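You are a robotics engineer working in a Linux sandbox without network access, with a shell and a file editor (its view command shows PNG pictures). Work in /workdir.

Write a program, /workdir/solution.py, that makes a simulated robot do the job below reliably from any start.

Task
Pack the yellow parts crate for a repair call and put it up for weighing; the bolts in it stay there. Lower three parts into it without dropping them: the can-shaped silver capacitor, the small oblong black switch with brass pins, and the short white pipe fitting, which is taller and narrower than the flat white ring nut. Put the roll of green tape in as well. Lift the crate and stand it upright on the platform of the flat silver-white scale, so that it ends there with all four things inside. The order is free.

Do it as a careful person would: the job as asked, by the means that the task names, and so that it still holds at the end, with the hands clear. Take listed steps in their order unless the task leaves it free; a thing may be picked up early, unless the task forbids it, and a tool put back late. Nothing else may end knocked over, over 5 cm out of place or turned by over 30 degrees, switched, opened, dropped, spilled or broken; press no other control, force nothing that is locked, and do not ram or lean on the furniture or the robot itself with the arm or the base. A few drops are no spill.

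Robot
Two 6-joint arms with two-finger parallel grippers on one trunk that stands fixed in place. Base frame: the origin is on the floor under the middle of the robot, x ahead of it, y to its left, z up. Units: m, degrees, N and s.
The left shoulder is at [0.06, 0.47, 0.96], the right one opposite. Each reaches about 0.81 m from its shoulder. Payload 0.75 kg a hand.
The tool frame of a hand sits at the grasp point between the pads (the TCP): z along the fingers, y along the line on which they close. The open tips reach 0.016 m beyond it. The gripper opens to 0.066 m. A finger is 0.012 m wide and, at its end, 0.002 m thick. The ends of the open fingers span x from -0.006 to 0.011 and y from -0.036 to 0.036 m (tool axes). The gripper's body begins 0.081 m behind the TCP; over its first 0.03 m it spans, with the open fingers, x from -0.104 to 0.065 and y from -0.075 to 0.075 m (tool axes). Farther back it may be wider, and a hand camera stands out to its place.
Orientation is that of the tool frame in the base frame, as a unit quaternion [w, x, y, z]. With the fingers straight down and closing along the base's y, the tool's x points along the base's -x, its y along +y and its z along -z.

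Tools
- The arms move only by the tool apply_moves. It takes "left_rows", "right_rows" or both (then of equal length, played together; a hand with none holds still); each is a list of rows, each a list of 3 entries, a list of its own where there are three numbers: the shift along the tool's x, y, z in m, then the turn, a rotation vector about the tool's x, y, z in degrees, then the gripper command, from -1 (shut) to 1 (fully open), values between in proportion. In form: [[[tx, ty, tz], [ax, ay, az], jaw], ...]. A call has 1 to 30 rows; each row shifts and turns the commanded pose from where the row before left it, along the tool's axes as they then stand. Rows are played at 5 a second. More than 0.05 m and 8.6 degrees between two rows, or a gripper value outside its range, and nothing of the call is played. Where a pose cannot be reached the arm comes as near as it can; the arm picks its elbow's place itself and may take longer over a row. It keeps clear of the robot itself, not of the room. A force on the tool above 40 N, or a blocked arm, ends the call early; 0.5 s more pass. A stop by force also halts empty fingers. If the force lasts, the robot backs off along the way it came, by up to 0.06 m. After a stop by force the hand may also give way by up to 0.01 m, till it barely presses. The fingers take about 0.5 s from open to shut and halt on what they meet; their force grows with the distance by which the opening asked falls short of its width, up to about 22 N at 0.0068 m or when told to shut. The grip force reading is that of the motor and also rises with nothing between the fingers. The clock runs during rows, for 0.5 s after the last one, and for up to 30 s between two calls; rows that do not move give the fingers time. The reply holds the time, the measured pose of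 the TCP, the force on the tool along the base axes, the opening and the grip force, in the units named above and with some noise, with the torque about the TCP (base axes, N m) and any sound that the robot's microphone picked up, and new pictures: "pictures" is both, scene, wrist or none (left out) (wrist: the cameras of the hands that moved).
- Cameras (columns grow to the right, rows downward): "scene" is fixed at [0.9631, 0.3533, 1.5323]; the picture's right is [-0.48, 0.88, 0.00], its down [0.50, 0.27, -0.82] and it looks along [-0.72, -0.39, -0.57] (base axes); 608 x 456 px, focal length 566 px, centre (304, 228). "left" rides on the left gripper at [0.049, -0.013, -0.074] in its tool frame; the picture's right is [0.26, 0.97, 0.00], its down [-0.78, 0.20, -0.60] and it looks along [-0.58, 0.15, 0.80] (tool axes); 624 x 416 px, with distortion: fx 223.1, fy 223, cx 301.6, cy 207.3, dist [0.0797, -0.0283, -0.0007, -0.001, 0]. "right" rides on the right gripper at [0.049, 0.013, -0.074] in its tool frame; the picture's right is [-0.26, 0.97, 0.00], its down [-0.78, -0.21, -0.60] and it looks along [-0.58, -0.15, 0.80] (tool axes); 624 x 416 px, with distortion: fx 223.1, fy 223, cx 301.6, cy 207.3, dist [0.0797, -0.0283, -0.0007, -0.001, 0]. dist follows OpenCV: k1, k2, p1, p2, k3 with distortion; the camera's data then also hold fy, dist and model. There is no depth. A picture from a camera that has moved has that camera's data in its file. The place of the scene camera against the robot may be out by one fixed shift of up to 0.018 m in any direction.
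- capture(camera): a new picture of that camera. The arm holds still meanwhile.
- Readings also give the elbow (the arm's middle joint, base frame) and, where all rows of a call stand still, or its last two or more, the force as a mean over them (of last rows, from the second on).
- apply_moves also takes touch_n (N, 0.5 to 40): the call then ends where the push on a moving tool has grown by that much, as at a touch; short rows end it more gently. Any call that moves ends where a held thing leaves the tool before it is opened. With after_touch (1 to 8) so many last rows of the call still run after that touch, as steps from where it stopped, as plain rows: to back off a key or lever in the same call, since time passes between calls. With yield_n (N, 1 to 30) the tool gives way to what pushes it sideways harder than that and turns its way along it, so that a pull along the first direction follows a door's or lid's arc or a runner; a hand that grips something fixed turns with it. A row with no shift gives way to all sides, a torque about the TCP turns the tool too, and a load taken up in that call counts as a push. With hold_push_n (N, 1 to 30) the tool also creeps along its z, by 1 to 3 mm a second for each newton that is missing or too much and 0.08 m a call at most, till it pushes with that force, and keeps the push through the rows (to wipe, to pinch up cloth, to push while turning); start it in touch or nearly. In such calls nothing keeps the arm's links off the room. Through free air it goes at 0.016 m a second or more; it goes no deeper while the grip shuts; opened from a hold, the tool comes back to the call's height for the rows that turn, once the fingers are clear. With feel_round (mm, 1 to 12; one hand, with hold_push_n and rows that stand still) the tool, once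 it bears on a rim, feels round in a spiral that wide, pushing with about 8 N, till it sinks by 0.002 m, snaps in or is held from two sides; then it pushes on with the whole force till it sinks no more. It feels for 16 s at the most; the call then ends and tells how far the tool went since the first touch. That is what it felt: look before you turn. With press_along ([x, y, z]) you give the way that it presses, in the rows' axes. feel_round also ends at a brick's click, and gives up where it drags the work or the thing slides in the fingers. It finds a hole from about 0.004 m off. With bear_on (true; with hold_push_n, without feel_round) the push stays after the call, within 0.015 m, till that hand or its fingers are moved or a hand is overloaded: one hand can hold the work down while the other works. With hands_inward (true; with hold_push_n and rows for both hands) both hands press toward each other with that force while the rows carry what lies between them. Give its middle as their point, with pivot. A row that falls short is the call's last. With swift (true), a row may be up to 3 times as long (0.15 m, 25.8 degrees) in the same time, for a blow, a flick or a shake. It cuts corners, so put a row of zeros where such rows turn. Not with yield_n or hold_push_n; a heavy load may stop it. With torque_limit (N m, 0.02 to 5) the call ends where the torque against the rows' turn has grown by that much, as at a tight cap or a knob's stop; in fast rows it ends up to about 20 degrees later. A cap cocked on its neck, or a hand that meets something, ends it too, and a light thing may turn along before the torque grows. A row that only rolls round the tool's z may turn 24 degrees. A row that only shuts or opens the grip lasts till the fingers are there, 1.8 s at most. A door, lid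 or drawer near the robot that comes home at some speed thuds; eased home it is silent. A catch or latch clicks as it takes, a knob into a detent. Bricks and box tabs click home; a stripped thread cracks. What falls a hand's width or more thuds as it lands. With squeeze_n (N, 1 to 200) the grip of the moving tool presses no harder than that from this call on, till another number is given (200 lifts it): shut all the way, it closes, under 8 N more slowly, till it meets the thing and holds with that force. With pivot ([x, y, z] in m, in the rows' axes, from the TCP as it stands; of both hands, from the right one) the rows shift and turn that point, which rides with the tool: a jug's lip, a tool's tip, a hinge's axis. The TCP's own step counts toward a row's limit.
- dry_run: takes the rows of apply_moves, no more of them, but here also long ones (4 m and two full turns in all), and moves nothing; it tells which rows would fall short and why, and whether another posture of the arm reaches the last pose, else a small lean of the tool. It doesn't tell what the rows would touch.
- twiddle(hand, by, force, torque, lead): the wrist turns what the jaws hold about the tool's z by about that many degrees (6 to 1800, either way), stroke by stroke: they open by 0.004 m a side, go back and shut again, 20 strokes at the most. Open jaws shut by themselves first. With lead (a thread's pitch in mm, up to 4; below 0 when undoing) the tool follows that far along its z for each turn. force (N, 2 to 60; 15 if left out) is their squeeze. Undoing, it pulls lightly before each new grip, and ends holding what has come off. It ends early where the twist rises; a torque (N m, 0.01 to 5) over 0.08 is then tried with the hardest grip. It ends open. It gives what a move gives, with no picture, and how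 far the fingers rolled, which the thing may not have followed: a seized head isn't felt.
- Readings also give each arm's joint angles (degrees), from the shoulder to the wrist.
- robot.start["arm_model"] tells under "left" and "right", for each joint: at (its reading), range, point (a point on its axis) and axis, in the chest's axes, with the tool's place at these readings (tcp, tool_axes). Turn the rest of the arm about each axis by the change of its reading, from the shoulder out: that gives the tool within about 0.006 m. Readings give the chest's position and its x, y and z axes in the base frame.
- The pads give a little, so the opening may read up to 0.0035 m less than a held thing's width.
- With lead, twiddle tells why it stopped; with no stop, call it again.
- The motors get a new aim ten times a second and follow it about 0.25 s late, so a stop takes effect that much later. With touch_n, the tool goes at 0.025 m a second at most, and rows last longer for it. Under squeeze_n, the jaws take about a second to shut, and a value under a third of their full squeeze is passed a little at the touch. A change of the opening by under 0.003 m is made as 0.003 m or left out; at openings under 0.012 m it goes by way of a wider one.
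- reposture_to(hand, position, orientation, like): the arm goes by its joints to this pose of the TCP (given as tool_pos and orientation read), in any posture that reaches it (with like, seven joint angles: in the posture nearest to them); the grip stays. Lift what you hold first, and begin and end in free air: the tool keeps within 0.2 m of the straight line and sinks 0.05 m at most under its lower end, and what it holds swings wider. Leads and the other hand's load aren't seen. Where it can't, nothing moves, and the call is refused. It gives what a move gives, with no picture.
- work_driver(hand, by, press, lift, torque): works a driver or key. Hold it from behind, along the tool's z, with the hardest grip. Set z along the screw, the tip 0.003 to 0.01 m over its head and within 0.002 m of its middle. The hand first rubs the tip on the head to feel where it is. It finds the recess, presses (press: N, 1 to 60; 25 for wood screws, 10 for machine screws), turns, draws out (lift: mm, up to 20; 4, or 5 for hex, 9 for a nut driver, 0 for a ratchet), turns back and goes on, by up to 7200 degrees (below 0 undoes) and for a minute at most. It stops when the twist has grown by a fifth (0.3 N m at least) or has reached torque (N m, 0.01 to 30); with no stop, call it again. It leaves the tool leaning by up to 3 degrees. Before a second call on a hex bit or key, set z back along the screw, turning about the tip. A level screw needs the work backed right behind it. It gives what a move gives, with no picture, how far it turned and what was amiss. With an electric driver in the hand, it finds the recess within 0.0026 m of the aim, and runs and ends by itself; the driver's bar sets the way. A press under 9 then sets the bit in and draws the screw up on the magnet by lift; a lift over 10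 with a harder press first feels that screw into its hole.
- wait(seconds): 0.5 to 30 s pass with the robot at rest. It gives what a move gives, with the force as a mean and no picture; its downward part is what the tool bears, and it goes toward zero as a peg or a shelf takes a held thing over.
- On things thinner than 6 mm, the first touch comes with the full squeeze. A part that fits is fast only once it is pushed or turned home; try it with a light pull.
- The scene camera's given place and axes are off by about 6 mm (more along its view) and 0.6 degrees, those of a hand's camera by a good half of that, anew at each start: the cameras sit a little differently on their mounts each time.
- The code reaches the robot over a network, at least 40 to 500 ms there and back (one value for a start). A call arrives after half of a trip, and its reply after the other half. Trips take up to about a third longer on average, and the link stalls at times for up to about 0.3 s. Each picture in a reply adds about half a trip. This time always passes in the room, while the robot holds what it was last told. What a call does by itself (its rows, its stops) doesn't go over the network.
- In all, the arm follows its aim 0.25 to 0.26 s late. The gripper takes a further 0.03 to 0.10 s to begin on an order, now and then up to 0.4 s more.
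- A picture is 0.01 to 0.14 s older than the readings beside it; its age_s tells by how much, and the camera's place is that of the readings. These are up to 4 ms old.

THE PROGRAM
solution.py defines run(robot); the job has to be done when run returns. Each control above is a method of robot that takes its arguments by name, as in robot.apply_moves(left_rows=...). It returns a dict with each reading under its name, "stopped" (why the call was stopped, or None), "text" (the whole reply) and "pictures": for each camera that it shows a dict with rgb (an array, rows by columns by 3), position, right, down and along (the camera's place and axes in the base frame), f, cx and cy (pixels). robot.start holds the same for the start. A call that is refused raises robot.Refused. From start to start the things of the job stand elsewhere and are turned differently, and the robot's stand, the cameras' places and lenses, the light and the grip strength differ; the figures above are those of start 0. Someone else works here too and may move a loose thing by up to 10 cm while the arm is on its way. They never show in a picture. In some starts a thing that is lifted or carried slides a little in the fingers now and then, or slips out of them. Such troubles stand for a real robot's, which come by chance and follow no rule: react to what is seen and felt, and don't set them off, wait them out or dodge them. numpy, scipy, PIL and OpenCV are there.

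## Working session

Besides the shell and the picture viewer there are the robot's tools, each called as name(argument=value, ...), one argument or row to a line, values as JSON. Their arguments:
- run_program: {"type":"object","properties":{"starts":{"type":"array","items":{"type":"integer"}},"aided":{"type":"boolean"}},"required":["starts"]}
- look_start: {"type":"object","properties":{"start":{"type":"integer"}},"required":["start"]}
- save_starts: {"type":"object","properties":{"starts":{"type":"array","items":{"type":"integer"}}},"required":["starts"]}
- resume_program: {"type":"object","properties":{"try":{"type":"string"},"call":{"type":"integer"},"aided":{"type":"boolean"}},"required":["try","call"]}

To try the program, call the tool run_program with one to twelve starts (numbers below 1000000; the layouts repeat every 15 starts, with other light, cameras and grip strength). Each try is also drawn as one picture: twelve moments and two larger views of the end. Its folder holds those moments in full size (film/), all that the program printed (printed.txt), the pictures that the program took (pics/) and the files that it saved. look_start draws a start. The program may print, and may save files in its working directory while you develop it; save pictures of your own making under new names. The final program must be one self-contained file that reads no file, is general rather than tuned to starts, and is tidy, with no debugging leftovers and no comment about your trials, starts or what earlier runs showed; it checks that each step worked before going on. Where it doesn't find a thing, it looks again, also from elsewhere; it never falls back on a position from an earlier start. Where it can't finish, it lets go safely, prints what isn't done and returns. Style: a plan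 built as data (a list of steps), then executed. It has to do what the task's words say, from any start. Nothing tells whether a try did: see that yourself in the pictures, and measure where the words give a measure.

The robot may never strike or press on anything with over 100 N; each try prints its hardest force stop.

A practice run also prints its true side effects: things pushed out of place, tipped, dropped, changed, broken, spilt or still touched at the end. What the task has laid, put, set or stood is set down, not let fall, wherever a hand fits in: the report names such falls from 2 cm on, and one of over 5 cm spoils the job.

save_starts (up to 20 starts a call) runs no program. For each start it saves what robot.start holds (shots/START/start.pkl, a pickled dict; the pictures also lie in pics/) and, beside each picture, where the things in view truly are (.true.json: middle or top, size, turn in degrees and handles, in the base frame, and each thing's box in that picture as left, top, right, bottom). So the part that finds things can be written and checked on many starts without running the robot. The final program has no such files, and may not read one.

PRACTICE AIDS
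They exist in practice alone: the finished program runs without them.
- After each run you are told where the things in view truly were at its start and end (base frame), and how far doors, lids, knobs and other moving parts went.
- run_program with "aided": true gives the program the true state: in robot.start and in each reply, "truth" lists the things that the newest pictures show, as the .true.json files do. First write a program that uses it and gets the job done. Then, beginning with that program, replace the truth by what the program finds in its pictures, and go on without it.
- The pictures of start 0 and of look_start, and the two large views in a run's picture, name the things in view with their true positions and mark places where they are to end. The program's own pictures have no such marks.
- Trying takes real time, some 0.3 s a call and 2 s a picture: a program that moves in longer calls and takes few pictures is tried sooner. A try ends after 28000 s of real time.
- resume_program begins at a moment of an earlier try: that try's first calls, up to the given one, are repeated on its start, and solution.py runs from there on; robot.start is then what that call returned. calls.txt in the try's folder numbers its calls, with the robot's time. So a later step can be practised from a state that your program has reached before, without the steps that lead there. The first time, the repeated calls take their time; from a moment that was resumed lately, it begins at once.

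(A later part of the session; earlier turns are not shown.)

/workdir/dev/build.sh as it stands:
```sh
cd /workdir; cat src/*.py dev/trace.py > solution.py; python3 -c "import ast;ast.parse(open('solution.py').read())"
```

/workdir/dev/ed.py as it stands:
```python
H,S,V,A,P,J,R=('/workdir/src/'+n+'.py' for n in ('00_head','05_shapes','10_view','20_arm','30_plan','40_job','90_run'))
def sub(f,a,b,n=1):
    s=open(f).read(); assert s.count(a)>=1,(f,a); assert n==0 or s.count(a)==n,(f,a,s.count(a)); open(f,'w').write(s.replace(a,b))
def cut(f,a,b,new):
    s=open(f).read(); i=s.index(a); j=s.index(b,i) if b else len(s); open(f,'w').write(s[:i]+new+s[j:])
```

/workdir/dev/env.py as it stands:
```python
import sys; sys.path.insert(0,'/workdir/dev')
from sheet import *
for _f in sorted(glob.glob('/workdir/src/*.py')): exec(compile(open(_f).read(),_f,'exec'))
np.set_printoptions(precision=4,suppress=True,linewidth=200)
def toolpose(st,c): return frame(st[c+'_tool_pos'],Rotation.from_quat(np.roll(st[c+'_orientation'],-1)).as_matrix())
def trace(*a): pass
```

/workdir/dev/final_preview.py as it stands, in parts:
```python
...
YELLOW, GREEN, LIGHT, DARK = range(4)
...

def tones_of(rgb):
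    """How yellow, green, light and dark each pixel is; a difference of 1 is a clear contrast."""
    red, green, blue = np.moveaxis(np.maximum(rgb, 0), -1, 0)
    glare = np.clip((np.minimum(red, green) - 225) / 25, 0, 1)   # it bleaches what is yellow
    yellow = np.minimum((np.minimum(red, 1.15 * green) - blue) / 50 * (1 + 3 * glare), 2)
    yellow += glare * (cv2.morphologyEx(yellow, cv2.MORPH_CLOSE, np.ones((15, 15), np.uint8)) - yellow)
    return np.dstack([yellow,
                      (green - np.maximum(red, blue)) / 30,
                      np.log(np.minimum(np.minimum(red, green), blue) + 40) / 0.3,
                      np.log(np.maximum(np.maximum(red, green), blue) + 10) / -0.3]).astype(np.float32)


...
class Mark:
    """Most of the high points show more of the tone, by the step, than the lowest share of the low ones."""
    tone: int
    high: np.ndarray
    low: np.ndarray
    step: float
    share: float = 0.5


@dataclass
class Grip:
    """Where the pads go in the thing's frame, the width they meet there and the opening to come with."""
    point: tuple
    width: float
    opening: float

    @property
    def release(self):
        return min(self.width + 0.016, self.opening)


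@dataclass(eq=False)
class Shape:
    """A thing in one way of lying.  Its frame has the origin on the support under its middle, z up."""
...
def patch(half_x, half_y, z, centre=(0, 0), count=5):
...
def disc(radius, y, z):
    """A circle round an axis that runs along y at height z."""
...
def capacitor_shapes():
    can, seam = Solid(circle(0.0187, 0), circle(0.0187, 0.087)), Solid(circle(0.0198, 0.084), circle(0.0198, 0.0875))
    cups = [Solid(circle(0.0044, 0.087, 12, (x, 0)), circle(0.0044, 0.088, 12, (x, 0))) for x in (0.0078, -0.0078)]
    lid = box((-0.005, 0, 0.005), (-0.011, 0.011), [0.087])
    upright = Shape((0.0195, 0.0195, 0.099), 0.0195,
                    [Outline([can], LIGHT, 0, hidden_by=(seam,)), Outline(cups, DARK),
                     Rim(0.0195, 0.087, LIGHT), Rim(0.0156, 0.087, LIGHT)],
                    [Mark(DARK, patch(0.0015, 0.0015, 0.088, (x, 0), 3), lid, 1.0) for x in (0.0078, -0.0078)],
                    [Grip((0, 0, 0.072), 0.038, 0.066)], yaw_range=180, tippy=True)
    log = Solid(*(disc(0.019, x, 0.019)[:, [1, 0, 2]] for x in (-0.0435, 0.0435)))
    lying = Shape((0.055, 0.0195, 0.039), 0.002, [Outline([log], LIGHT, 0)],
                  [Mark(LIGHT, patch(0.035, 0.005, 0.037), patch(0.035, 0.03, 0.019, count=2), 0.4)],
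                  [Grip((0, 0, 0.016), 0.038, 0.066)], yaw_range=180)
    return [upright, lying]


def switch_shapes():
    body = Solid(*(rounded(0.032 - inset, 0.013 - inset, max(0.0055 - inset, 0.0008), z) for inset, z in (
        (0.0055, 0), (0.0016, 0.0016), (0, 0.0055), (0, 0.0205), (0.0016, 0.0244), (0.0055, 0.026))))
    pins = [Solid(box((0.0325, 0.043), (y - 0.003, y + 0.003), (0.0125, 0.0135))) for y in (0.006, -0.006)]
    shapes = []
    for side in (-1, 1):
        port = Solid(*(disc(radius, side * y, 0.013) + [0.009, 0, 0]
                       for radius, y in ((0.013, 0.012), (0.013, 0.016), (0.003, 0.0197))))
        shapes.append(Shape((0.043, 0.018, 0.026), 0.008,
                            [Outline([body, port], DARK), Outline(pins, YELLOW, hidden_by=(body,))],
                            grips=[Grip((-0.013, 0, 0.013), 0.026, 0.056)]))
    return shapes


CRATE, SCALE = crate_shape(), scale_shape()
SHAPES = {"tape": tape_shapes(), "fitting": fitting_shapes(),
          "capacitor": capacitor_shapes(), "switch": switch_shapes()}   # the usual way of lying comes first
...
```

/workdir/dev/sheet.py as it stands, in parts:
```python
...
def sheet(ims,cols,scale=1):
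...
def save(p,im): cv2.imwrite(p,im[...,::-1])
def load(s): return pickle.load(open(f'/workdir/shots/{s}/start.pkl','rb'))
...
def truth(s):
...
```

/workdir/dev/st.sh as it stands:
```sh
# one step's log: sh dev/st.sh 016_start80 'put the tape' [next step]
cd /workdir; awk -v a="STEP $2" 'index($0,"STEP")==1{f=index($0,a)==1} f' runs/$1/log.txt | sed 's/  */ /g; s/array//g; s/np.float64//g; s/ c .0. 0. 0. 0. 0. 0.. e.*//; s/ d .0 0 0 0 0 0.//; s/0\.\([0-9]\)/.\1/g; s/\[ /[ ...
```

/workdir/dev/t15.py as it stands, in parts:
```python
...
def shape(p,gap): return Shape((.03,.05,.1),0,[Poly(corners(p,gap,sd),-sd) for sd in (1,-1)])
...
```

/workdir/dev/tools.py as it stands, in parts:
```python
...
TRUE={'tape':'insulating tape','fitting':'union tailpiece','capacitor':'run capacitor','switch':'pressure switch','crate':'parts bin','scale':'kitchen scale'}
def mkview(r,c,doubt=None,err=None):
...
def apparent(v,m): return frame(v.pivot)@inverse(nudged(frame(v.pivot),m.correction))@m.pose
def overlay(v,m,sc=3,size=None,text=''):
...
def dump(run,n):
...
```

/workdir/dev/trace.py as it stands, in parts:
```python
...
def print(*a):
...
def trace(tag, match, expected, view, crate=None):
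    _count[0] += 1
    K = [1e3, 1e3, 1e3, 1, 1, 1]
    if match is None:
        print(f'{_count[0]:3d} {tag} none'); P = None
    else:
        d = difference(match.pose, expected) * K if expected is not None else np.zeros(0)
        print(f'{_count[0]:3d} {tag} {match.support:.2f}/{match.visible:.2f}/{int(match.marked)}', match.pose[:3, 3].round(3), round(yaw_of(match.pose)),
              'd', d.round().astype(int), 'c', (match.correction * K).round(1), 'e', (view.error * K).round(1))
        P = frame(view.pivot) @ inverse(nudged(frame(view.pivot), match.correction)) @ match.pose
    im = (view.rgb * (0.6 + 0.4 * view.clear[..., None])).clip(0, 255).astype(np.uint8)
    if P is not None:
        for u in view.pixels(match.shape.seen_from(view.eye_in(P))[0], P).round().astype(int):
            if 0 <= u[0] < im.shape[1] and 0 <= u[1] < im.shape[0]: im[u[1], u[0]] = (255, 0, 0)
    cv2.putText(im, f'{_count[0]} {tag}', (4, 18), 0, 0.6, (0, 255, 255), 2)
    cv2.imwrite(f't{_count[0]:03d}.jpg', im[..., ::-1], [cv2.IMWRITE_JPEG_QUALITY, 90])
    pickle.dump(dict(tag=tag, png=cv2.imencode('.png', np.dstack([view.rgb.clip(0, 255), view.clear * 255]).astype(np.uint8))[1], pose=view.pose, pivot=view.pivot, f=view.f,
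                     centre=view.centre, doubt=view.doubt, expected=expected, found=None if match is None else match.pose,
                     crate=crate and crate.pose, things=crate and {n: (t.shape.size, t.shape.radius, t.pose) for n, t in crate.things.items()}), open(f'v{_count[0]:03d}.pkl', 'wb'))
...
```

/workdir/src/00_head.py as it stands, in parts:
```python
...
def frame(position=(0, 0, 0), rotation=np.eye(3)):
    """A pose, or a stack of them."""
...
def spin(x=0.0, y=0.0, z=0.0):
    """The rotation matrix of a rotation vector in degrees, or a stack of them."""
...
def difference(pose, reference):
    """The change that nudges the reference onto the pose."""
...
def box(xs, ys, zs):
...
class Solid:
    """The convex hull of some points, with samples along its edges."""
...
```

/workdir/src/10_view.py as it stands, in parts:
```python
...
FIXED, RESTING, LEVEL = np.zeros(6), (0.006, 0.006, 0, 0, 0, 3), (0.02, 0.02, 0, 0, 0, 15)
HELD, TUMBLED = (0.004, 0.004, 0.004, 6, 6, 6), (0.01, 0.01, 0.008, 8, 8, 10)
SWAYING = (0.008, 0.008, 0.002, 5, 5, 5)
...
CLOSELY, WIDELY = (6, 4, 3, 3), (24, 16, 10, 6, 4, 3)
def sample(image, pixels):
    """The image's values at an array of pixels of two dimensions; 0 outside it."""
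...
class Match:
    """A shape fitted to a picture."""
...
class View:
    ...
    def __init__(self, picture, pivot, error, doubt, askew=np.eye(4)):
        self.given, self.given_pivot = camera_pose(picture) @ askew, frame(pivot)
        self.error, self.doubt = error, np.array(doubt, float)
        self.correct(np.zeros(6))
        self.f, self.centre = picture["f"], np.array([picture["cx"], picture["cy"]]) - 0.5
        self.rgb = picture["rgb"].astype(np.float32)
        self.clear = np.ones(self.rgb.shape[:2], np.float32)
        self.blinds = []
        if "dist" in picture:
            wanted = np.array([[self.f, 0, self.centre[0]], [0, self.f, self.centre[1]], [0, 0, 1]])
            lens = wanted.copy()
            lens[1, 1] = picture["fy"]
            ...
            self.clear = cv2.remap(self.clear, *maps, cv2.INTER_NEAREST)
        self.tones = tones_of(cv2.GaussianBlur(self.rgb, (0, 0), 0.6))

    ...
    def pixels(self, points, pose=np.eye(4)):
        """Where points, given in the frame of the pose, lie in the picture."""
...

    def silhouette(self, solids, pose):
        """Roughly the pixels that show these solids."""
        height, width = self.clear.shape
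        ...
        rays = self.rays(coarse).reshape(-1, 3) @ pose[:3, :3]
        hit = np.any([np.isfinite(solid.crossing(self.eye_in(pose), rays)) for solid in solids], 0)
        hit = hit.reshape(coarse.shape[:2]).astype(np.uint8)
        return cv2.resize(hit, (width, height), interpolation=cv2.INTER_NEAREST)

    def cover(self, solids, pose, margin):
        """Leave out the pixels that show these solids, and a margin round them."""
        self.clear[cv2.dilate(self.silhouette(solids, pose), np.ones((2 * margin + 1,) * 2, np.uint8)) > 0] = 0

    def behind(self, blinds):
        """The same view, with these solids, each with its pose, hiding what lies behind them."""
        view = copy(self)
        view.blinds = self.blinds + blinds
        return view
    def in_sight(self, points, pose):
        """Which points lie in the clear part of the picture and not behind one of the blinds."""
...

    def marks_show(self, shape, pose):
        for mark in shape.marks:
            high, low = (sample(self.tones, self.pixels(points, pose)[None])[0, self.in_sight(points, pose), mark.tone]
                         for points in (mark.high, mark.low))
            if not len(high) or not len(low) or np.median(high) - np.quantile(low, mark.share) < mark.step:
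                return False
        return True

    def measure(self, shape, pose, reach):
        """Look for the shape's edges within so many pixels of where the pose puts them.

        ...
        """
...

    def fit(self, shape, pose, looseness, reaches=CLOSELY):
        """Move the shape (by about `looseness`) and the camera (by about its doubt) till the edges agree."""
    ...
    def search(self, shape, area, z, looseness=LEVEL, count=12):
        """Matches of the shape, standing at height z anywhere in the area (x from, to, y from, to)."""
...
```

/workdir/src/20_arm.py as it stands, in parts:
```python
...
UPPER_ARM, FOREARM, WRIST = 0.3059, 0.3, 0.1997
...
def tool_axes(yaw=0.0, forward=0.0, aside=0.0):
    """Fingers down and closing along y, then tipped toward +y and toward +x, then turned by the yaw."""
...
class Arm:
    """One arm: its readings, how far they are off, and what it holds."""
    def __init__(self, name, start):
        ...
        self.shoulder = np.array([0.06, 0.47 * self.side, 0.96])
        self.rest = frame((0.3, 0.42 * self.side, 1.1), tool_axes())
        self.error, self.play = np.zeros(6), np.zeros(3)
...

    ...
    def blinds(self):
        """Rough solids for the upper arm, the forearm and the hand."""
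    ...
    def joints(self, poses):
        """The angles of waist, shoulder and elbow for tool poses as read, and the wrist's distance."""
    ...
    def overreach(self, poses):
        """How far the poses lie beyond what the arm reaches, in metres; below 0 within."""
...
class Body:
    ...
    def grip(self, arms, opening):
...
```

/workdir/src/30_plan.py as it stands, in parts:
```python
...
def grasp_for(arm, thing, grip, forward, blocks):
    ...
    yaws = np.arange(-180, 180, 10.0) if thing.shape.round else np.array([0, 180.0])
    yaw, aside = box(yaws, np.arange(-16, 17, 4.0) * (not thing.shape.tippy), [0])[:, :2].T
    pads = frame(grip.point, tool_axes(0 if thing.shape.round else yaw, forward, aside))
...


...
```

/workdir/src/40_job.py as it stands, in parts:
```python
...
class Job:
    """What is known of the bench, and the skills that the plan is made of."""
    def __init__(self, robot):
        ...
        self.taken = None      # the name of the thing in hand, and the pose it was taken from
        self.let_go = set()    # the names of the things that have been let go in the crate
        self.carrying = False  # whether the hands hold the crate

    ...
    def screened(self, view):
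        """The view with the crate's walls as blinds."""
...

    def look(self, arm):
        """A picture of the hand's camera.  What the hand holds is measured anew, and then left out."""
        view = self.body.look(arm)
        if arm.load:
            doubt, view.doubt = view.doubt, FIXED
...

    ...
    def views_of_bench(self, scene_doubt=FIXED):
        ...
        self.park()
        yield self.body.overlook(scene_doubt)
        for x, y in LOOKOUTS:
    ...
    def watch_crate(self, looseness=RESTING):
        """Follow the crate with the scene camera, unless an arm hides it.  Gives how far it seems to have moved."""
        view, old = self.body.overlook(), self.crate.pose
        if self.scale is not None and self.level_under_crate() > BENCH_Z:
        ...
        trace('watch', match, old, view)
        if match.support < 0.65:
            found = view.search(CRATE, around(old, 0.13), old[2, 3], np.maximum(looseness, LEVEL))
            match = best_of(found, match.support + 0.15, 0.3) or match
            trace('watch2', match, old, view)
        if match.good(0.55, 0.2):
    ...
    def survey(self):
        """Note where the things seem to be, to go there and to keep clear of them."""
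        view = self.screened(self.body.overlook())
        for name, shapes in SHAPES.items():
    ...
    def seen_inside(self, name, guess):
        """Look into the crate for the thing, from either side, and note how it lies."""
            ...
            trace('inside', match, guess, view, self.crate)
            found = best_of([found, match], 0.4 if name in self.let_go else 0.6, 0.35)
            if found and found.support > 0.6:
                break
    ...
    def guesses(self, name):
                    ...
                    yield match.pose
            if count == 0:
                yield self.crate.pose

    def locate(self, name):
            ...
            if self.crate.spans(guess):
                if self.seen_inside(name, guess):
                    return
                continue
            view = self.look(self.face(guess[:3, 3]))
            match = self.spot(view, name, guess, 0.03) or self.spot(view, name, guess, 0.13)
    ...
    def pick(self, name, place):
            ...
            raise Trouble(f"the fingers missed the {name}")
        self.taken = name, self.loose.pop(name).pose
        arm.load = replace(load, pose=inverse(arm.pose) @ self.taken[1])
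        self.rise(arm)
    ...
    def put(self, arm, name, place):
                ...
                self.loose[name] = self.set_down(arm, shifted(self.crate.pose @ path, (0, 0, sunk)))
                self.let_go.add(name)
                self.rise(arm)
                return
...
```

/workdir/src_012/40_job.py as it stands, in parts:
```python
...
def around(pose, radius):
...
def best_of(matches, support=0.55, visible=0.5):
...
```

```bash
cd /workdir/dev; export OPENBLAS_NUM_THREADS=1; sh st.sh 017_start111 stand | cut -c1-170 | head -32; python3 - <<'E'
from tools import *
P=np.array([load(s)['pictures']['scene']['position'] for s in range(60)]); print(P.min(0),P.max(0)); print(np.c_[np.arange(60),P][:30:2].round(2))
for n in SHAPES:
    C=np.array([truth(s)[TRUE[n]]['centre'] for s in range(60) if TRUE[n] in truth(s)]); print(n,len(C),C.min(0),C.max(0))
E
```

```text
STEP stand the crate on the scale
 40 watch .97/1.00/1 [.308 -.042 .86 ] -173
 41 watch .97/1.00/1 [.308 -.043 .86 ] -173 d [0 -1 0 0 0 0]
 42 scale 1.00/1.00/1 [.497 -.051 .86 ] -2
in place? [-188.7 -15.1 -18. -0. -0. -171.4] 144.1
pinch 5.7 [-.018 .005] [((-.058), 35), ((.058), 35)]
 43 watch .94/.93/1 [.308 -.042 .86 ] -173
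 44 crate .83/.51/1 [.308 -.042 .86 ] -173 c [1.8 -0. -.7 .5 .2 .5] e [-2.7 4.7 1.5 -.9 1.4 -.7]
 45 crate .79/.41/1 [.308 -.042 .86 ] -173 c [-.4 2.4 -.2 -.5 -1.4 .6] e [-.8 -3.2 -.7 .3 4.5 -1.2]
 46 watch .95/.78/1 [.308 -.042 .86 ] -173
gaps [.0029, .0025]
hands [([-.1, -1.3, -4.5, .1, .8, .8]), ([.4, -.4, -3.9, -.3, .9, -.9])] [.0025, .0025]
hands [([-.2, -.3, -1.5, .4, -0. , -0. ]), ([-4.7, 2.1, 4.7, .6, -.2, .4])] [.0025, .0029]
 47 watch .91/.76/1 [.308 -.017 .906] 168 d [2 3 -1 2 0 0]
 48 scale 1.00/1.00/1 [.497 -.051 .86 ] -2
crate off [-.7 4.7 .6 2.8 .3 -.3]
hands [([.4, .8, .4, .4, .3, -.3]), ([.4, .8, .1, .2, -.1, -.2])] [.0025, .0029]
 49 watch .98/.74/1 [.307 -.022 .904] 168 d [-1 -1 -1 0 0 0]
 50 scale 1.00/1.00/1 [.497 -.051 .86 ] -2
crate off [-.9 .1 -1.1 .5 .1 .2]
hands [([.6, .1, .9, -.5, .4, .4]), ([3.8, -2.6, -4.1, -.7, .3, -.1])] [.0025, .0025]
 51 watch .87/.42/1 [.487 -.032 .903] 167 d [6 -2 0 0 -3 -1]
crate off [7.5 -4.6 -1.5 -1. -3. -1.1]
hands [([.6, -.1, .9, -.2, -.3, -0. ]), ([.8, .1, .5, -.3, -0. , -.3])] [.0025, .0025]
 52 watch .73/.44/1 [.488 -.028 .906] 168 d [8 0 0 -6 -3 0]
crate off [8.7 -.7 1.1 -6.3 -3.1 -.6]
hands [([.5, .5, -.1, -.1, .1, .3]), ([-.4, -.9, -2.8, -.5, .3, .1])] [.0025, .0025]
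 53 watch .51/.54/1 [.488 -.026 .903] 168 d [9 2 0 -7 -3 -1]
 54 watch2 .76/.65/1 [.45 .023 .903] -81 d [-29 51 0 0 -26 107]
crate off [-29.7 5.6 -1.9 24.2 -.6 -7.1]
TROUBLE stand the crate on the scale: the crate does not follow the hands
hands [([.3, -2.9, 13.4, -1.7, -1.9, -.7]), ([.2, 5.1, 13.9, 1.7, -1.5, 1.1])] [.0036, .004]
[ 0.0019 -0.7436  1.4847] [1.4928 0.9218 2.2604]
[[ 0.    0.96  0.35  1.53]
 [ 2.    1.16 -0.49  1.89]
 [ 4.    0.96 -0.39  1.57]
 [ 6.    0.92 -0.3   1.57]
 [ 8.    0.19  0.58  1.8 ]
 [10.    0.    0.52  1.77]
 [12.    0.94 -0.53  1.6 ]
 [14.    0.76  0.3   1.76]
 [16.    0.46  0.62  1.81]
 [18.    1.34 -0.52  2.26]
 [20.    1.12 -0.14  1.59]
 [22.    1.09 -0.16  1.59]
 [24.    0.51 -0.65  1.57]
 [26.    1.02 -0.27  1.6 ]
 [28.    0.56 -0.48  1.64]]
tape 60 [ 0.292 -0.398  0.869] [ 0.413 -0.175  0.869]
fitting 60 [ 0.395 -0.393  0.881] [ 0.514 -0.163  0.881]
capacitor 60 [0.255 0.085 0.909] [0.478 0.302 0.909]
switch 60 [0.373 0.139 0.873] [0.584 0.31  0.873]
```

```bash
cd /workdir/dev; export OPENBLAS_NUM_THREADS=1; sh st.sh 017_start111 stand | cut -c1-170 | tail -n +33; python3 - <<'E'
from tools import *
ims=[]
for n in (50,51,52,53,54,55):
    v,d=dump('017_start111',n); sh=SCALE if d['tag']=='scale' else CRATE
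    ims.append(overlay(v,Match(sh,d['found'],np.zeros(6)),3,560,str(n)))
save('a.png',sheet(ims,3,0.8))
E
```

```text
 55 watch .23/.49/1 [.456 .02 .89 ] 98 d [3 -5 0 2 -2 -2]
 56 watch2 .89/.45/1 [.49 -.004 .89 ] 166 d [37 -29 0 2 -1 67]
 57 watch .92/.79/1 [.491 -.003 .89 ] 166
 58 watch .96/.79/1 [.489 -.014 .878] 166 d [-1 -11 0 0 0 0]
 59 watch .96/.80/1 [.491 -.014 .879] 167 d [2 0 1 -1 -1 0]
in place? [-8.6 18.4 0. 0. 0. 168.2] 3.4
The packed crate stands on the scale.
```

View /workdir/dev/a.png

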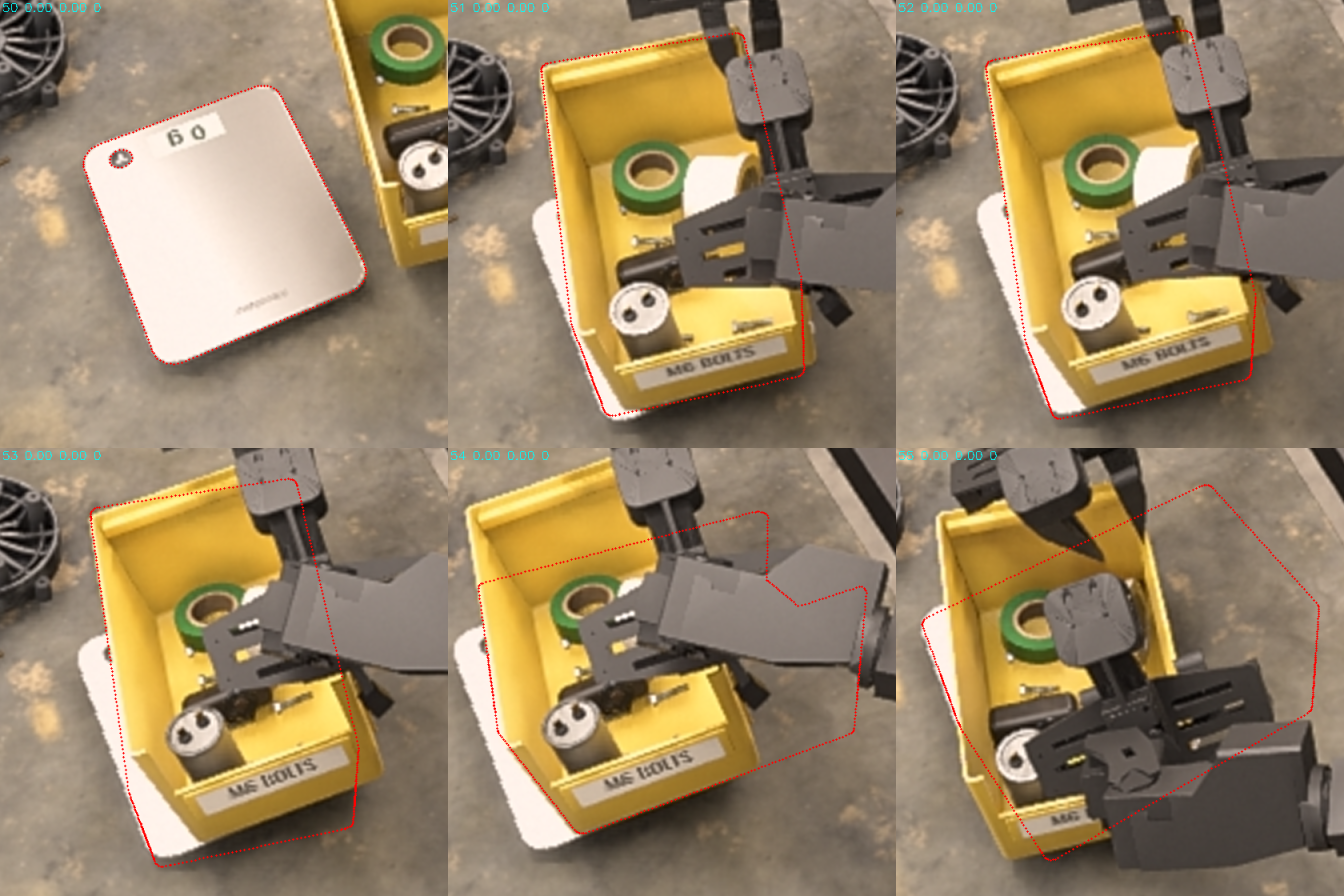

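```bash
cd /workdir/dev; python3 - <<'E'
from ed import *
# glare on the scale is not bleached yellow
sub(S, '''def tones_of(rgb):
    """How yellow, green, light and dark each pixel is; a difference of 1 is a clear contrast."""
    red, green, blue = np.moveaxis(np.maximum(rgb, 0), -1, 0)
    glare = np.clip((np.minimum(red, green) - 225) / 25, 0, 1)   # it bleaches what is yellow
''', '''def tones_of(rgb, white=0):
    """How yellow, green, light and dark each pixel is; a difference of 1 is a clear contrast.

    Glare bleaches what is yellow.  That is made up for, except in pixels that are known to be white.
    """
    red, green, blue = np.moveaxis(np.maximum(cv2.GaussianBlur(rgb, (0, 0), 0.6), 0), -1, 0)
    glare = np.clip((np.minimum(red, green) - 225) / 25, 0, 1 - white)
''')
sub(V, "self.tones = tones_of(cv2.GaussianBlur(self.rgb, (0, 0), 0.6))", "self.tones = tones_of(self.rgb)")
sub(V, '''    def silhouette(self, solids, pose):
        """Roughly the pixels that show these solids."""''', '''    def silhouette(self, solids, pose, margin=0):
        """Roughly the pixels that show these solids, and a margin round them."""''')
sub(V, '''        hit = hit.reshape(coarse.shape[:2]).astype(np.uint8)
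        return cv2.resize(hit, (width, height), interpolation=cv2.INTER_NEAREST)

    def cover(self, solids, pose, margin):
        """Leave out the pixels that show these solids, and a margin round them."""
        self.clear[cv2.dilate(self.silhouette(solids, pose), np.ones((2 * margin + 1,) * 2, np.uint8)) > 0] = 0
''', '''        hit = hit.reshape(coarse.shape[:2]).astype(np.uint8)
        hit = cv2.resize(hit, (width, height), interpolation=cv2.INTER_NEAREST)
        return cv2.dilate(hit, np.ones((2 * margin + 1,) * 2, np.uint8))

    def cover(self, solids, pose, margin):
        """Leave out the pixels that show these solids."""
        self.clear[self.silhouette(solids, pose, margin) > 0] = 0

    def expect_white(self, solids, pose):
        self.tones = tones_of(self.rgb, self.silhouette(solids, pose, 5))
''')
# marks
sub(S, '''    step: float
    share: float = 0.5

''', '''    step: float
    share: float = 0.5

    def shows(self, tones_at):
        high, low = tones_at(self.high)[:, self.tone], tones_at(self.low)[:, self.tone]
        return len(high) > 0 and len(low) > 0 and np.median(high) - np.quantile(low, self.share) >= self.step


@dataclass
class Grey:
    """A mark too: most of the points are less yellow than the crate."""
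    points: np.ndarray

    def shows(self, tones_at):
        yellow = tones_at(self.points)[:, YELLOW]
        return np.sum(yellow < 1.4) > len(yellow) / 2

''')
cut(V, '''    def marks_show(self, shape, pose):''', '''    def measure(''', '''    def marks_show(self, shape, pose):
        def tones_at(points):
            return sample(self.tones, self.pixels(points, pose)[None])[0, self.in_sight(points, pose)]

        return all(mark.shows(tones_at) for mark in shape.marks)

''')
sub(S, '''                  [Mark(LIGHT, patch(0.035, 0.005, 0.037), patch(0.035, 0.03, 0.019, count=2), 0.4)],
                  [Grip((0, 0, 0.016), 0.038, 0.066)], yaw_range=180)
''', '''                  [Mark(LIGHT, back, patch(0.035, 0.03, 0.019, count=2), 0.4), Grey(back)],
                  [Grip((0, 0, 0.016), 0.038, 0.066, lean=36)], yaw_range=180)
''')
sub(S, '''    log = Solid(*(disc(0.019, x, 0.019)[:, [1, 0, 2]] for x in (-0.0435, 0.0435)))
''', '''    log = Solid(*(disc(0.019, x, 0.019)[:, [1, 0, 2]] for x in (-0.0435, 0.0435)))
    back = patch(0.035, 0.005, 0.037)
''')
sub(S, '''[Grip((0, 0, 0.072), 0.038, 0.066)], yaw_range=180, tippy=True)''', '''[Grip((0, 0, 0.072), 0.038, 0.066, lean=0)], yaw_range=180, tippy=True)''')
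sub(S, '''    opening: float

    @property
    def release''', '''    opening: float
    lean: float = 16   # how far the hand may lean toward either finger

    @property
    def release''')
sub(P, "np.arange(-16, 17, 4.0) * (not thing.shape.tippy)", "np.arange(-grip.lean, grip.lean + 1, 4.0)")
sub(S, '''                            grips=[Grip((-0.013, 0, 0.013), 0.026, 0.056)]))''', '''                            [Mark(DARK, patch(0.022, 0.008, 0.026), patch(0.04, 0.035, 0.013, count=2), 0.6)],
                            [Grip((-0.013, 0, 0.013), 0.026, 0.056)]))''')
E
export OPENBLAS_NUM_THREADS=1; cat > t41.py <<'E'
from tools import *
import re
res={}
sh=SHAPES['switch']
for run in sorted(glob.glob('/workdir/runs/01[4-7]_*')):
    name=None
    for l in open(run+'/log.txt'):
        m=re.match(r'STEP (put the )?(\w+)',l)
        if m: name=m.group(2)
        m=re.match(r' *(\d+) (inside|switch|aim) (\S+)',l)
        if m and (name=='switch' or m.group(2)=='switch') and m.group(3)!='none':
            v,d=dump(run.split('/')[-1],int(m.group(1)))
            best=max((v.fit(s,d['found'],TUMBLED) for s in sh),key=lambda m:m.support); P=apparent(v,best); mk=best.shape.marks[0]
            hi,lo=(sample(v.tones,v.pixels(p,P)[None])[0,v.in_sight(p,P),DARK] for p in (mk.high,mk.low))
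            res.setdefault((m.group(2),name=='look'),[]).append((round(float(np.median(hi)-np.median(lo)),2),run[-11:],m.group(1),round(best.support,2)))
for k,r in res.items(): print(k,len(r),sorted(r)[:5])
E
python3 t41.py
```

```text
('switch', True) 34 [(-0.08, '015_start72', '10', np.float64(0.86)), (0.18, '016_start64', '10', np.float64(0.89)), (0.33, '014_start10', '10', np.float64(0.78)), (0.37, '015_start68', '10', np.float64(0.89)), (0.46, '17_start109', '10', np.float64(0.85))]
('switch', False) 39 [(-1.03, '016_start64', '17', np.float64(0.86)), (-0.11, '014_start20', '12', np.float64(0.8)), (-0.07, '014_start20', '17', np.float64(0.88)), (-0.07, '016_start74', '12', np.float64(0.84)), (-0.06, '014_start24', '12', np.float64(0.83))]
('aim', False) 40 [(-0.24, '015_start68', '14', np.float64(0.01)), (-0.23, '014_start20', '14', np.float64(0.01)), (-0.17, '014_start27', '13', np.float64(0.0)), (0.17, '014_start13', '14', np.float64(0.84)), (0.26, '016_start70', '13', np.float64(0.88))]
('inside', False) 35 [(-0.09, '016_start95', '19', np.float64(0.67)), (0.52, '016_start66', '19', np.float64(0.74)), (0.59, '015_start68', '23', np.float64(0.7)), (0.64, '17_start104', '19', np.float64(0.65)), (0.76, '014_start20', '24', np.float64(0.69))]
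```

```bash
cd /workdir/dev; python3 - <<'E'
from ed import *
sub(S, '''[Mark(DARK, patch(0.022, 0.008, 0.026), patch(0.04, 0.035, 0.013, count=2), 0.6)],
                            [Grip((-0.013, 0, 0.013), 0.026, 0.056)]))''', '''[Grey(patch(0.022, 0.008, 0.026))], [Grip((-0.013, 0, 0.013), 0.026, 0.056)]))''')
# the scale is known to be white in every picture
sub(J, '''    def look(self, arm):
        """A picture of the hand's camera.  What the hand holds is measured anew, and then left out."""
        view = self.body.look(arm)
''', '''    def prepared(self, view):
        if self.scale is not None:
            view.expect_white([SCALE.hull], self.scale)
        return view

    def overlook(self, doubt=FIXED):
        return self.prepared(self.body.overlook(doubt))

    def look(self, arm):
        """A picture of the hand's camera.  What the hand holds is measured anew, and then left out."""
        view = self.prepared(self.body.look(arm))
''')
s=open(J).read()
s=s.replace("yield self.body.overlook(scene_doubt)","yield self.overlook(scene_doubt)").replace("self.body.overlook(), self.crate.pose","self.overlook(), self.crate.pose").replace("self.screened(self.body.overlook())","self.screened(self.overlook())")
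open(J,'w').write(s)
# the crate is looked into only for a thing that has been in hand
sub(J, '''        self.let_go = set()    # the names of the things that have been let go in the crate
''', '''        self.handled = set()   # the names of the things that have been in hand
''')
sub(J, '''            found = best_of([found, match], 0.4 if name in self.let_go else 0.6, 0.35)
''', '''            found = best_of([found, match], 0.4, 0.35)
''')
sub(J, '''                self.let_go.add(name)
''', '')
sub(J, '''        self.taken = name, self.loose.pop(name).pose
''', '''        self.handled.add(name)
        self.taken = name, self.loose.pop(name).pose
''')
sub(J, '''            if count == 0:
                yield self.crate.pose
''', '''            if count == 0:
                yield self.crate.pose
''')
sub(J, '''                if self.seen_inside(name, guess):
                    return
                continue
''', '''                if name in self.handled and self.seen_inside(name, guess):
                    return
                continue
''')
sub(J, '''        if match.support < 0.65:
            found = view.search(CRATE, around(old, 0.13), old[2, 3], np.maximum(looseness, LEVEL))
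            match = best_of(found, match.support + 0.15, 0.3) or match
''', '''        if match.support < 0.65 and not self.carrying:
            match = best_of(view.search(CRATE, around(old, 0.13), old[2, 3]), match.support + 0.15, 0.3) or match
''')
E
grep -n "overlook" ../src/40_job.py
python3 - <<'E'
p='/workdir/dev/trace.py'; s=open(p).read()
s=s.replace("doubt=view.doubt, expected","truth=_truth[0], blinds=[(b.corners, T) for b, T in view.blinds], scale=_job[0].scale if _job else None, doubt=view.doubt, expected")
s+='''
_truth, _job = [None], []
_init0 = Job.__init__
class _Spy:
    def __init__(self, robot): self._r = robot
    def __getattr__(self, k): return getattr(self._r, k)
    def capture(self, **k):
        r = self._r.capture(**k); _truth[0] = r.get('truth'); return r
def _init1(self, robot):
    _init0(self, _Spy(robot)); _job.append(self)
Job.__init__ = _init1
'''
open(p,'w').write(s)
E
cat > t42.py <<'E'
from tools import *
P=[]
rests={'now':(0.3,0.42,1.1),'y55':(0.3,0.55,1.1),'y62':(0.28,0.62,1.1),'y70':(0.25,0.70,1.1)}
pts=box(np.arange(0.26,0.6,0.02),np.arange(-0.42,0.42,0.02),[0.9])
for k,r in rests.items():
    hid=[]
    for s in range(60):
        st=load(s); v=mkview(st,'scene'); B=[]
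        for n in ('left','right'):
            a=Arm.__new__(Arm); a.side=1 if n=='left' else -1; a.shoulder=np.array([0.06,0.47*a.side,0.96]); a.error=np.zeros(6); a.gap=0.066; a.load=None
            a.read=frame((r[0],r[1]*a.side,r[2]),tool_axes()); (w,sh,_),_=a.joints(a.read); a.elbow=a.shoulder+(spin(z=w)@spin(y=sh))[:,2]*UPPER_ARM
            B+=a.blinds()
        v=v.behind(B); t=truth(s)
        c=np.array([t[TRUE[n]]['centre'] for n in SHAPES])
        hid.append([1-v.in_sight(pts,np.eye(4)).mean(), *(~v.in_sight(c,np.eye(4)))])
    hid=np.array(hid,float); print(k,hid[:,0].mean().round(3),hid[:,0].max().round(3),hid[:,1:].sum(0), a.overreach(a.read).round(3))
E
python3 t42.py
```

```text
76:    def overlook(self, doubt=FIXED):
77:        return self.prepared(self.body.overlook(doubt))
101:        yield self.overlook(scene_doubt)
107:        view, old = self.overlook(), self.crate.pose
162:        view = self.body.overlook(SCENE_DOUBT)
174:        view = self.screened(self.overlook())
357:            view = self.screened(self.overlook())
now 0.041 0.217 [0. 0. 0. 1.] -0.048
y55 0.032 0.153 [0. 0. 0. 0.] -0.049
y62 0.031 0.153 [0. 0. 0. 0.] -0.049
y70 0.031 0.153 [0. 0. 0. 0.] -0.05
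```

```bash
cd /workdir/dev; python3 - <<'E'
from ed import *
sub(J, "if match.support < 0.65 and not self.carrying:", "if match.support < 0.65 and looseness is RESTING:")
sub(A, "self.rest = frame((0.3, 0.42 * self.side, 1.1), tool_axes())", "self.rest = frame((0.3, 0.54 * self.side, 1.1), tool_axes())")
E
sh build.sh; export OPENBLAS_NUM_THREADS=1; cat > t43.py <<'E'
from tools import *
for n in (49,51,52,53,56,58):
    v,d=dump('017_start111',n); sc=dump('017_start111',50)[1]['found']
    for w in (0,1):
        if w: v.expect_white([SCALE.hull],sc)
        m=v.fit(CRATE,d['expected'],SWAYING,WIDELY[1:]); print(n,w,round(m.support,2),(difference(m.pose,d['expected'])*[1e3,1e3,1e3,1,1,1]).round(1))
E
python3 t43.py
```

```text
49 0 0.84 [-1.1 -1.2 -1.  -0.2 -0.1  0.5]
49 1 0.84 [-1.1 -1.2 -1.  -0.2 -0.1  0.5]
51 0 0.55 [-7.  -4.9 -0.3 -0.3  2.8 -1.1]
51 1 0.79 [-4.1 -5.8 -0.7 -1.   0.8 -0.3]
52 0 0.51 [-12.4  -2.3   0.2   0.3   5.5   0.4]
52 1 0.75 [-10.2  -3.5  -0.6  -0.9   4.1   1. ]
53 0 0.28 [ 6.9 -2.3 -0.3  0.8 -3.5 -2. ]
53 1 0.6 [-18.4  -4.   -0.1   5.4   6.9   1.7]
56 0 0.24 [ 13.2   4.4  -0.2  -1.9   0.8 -14.5]
56 1 0.16 [ 6.9  3.7 -0.   1.  -9.3 -5.9]
58 0 0.97 [  0.5 -10.3   1.3   0.2  -1.    0.2]
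58 1 1.0 [  0.8 -11.4   0.4  -0.4  -1.3   0.3]
```

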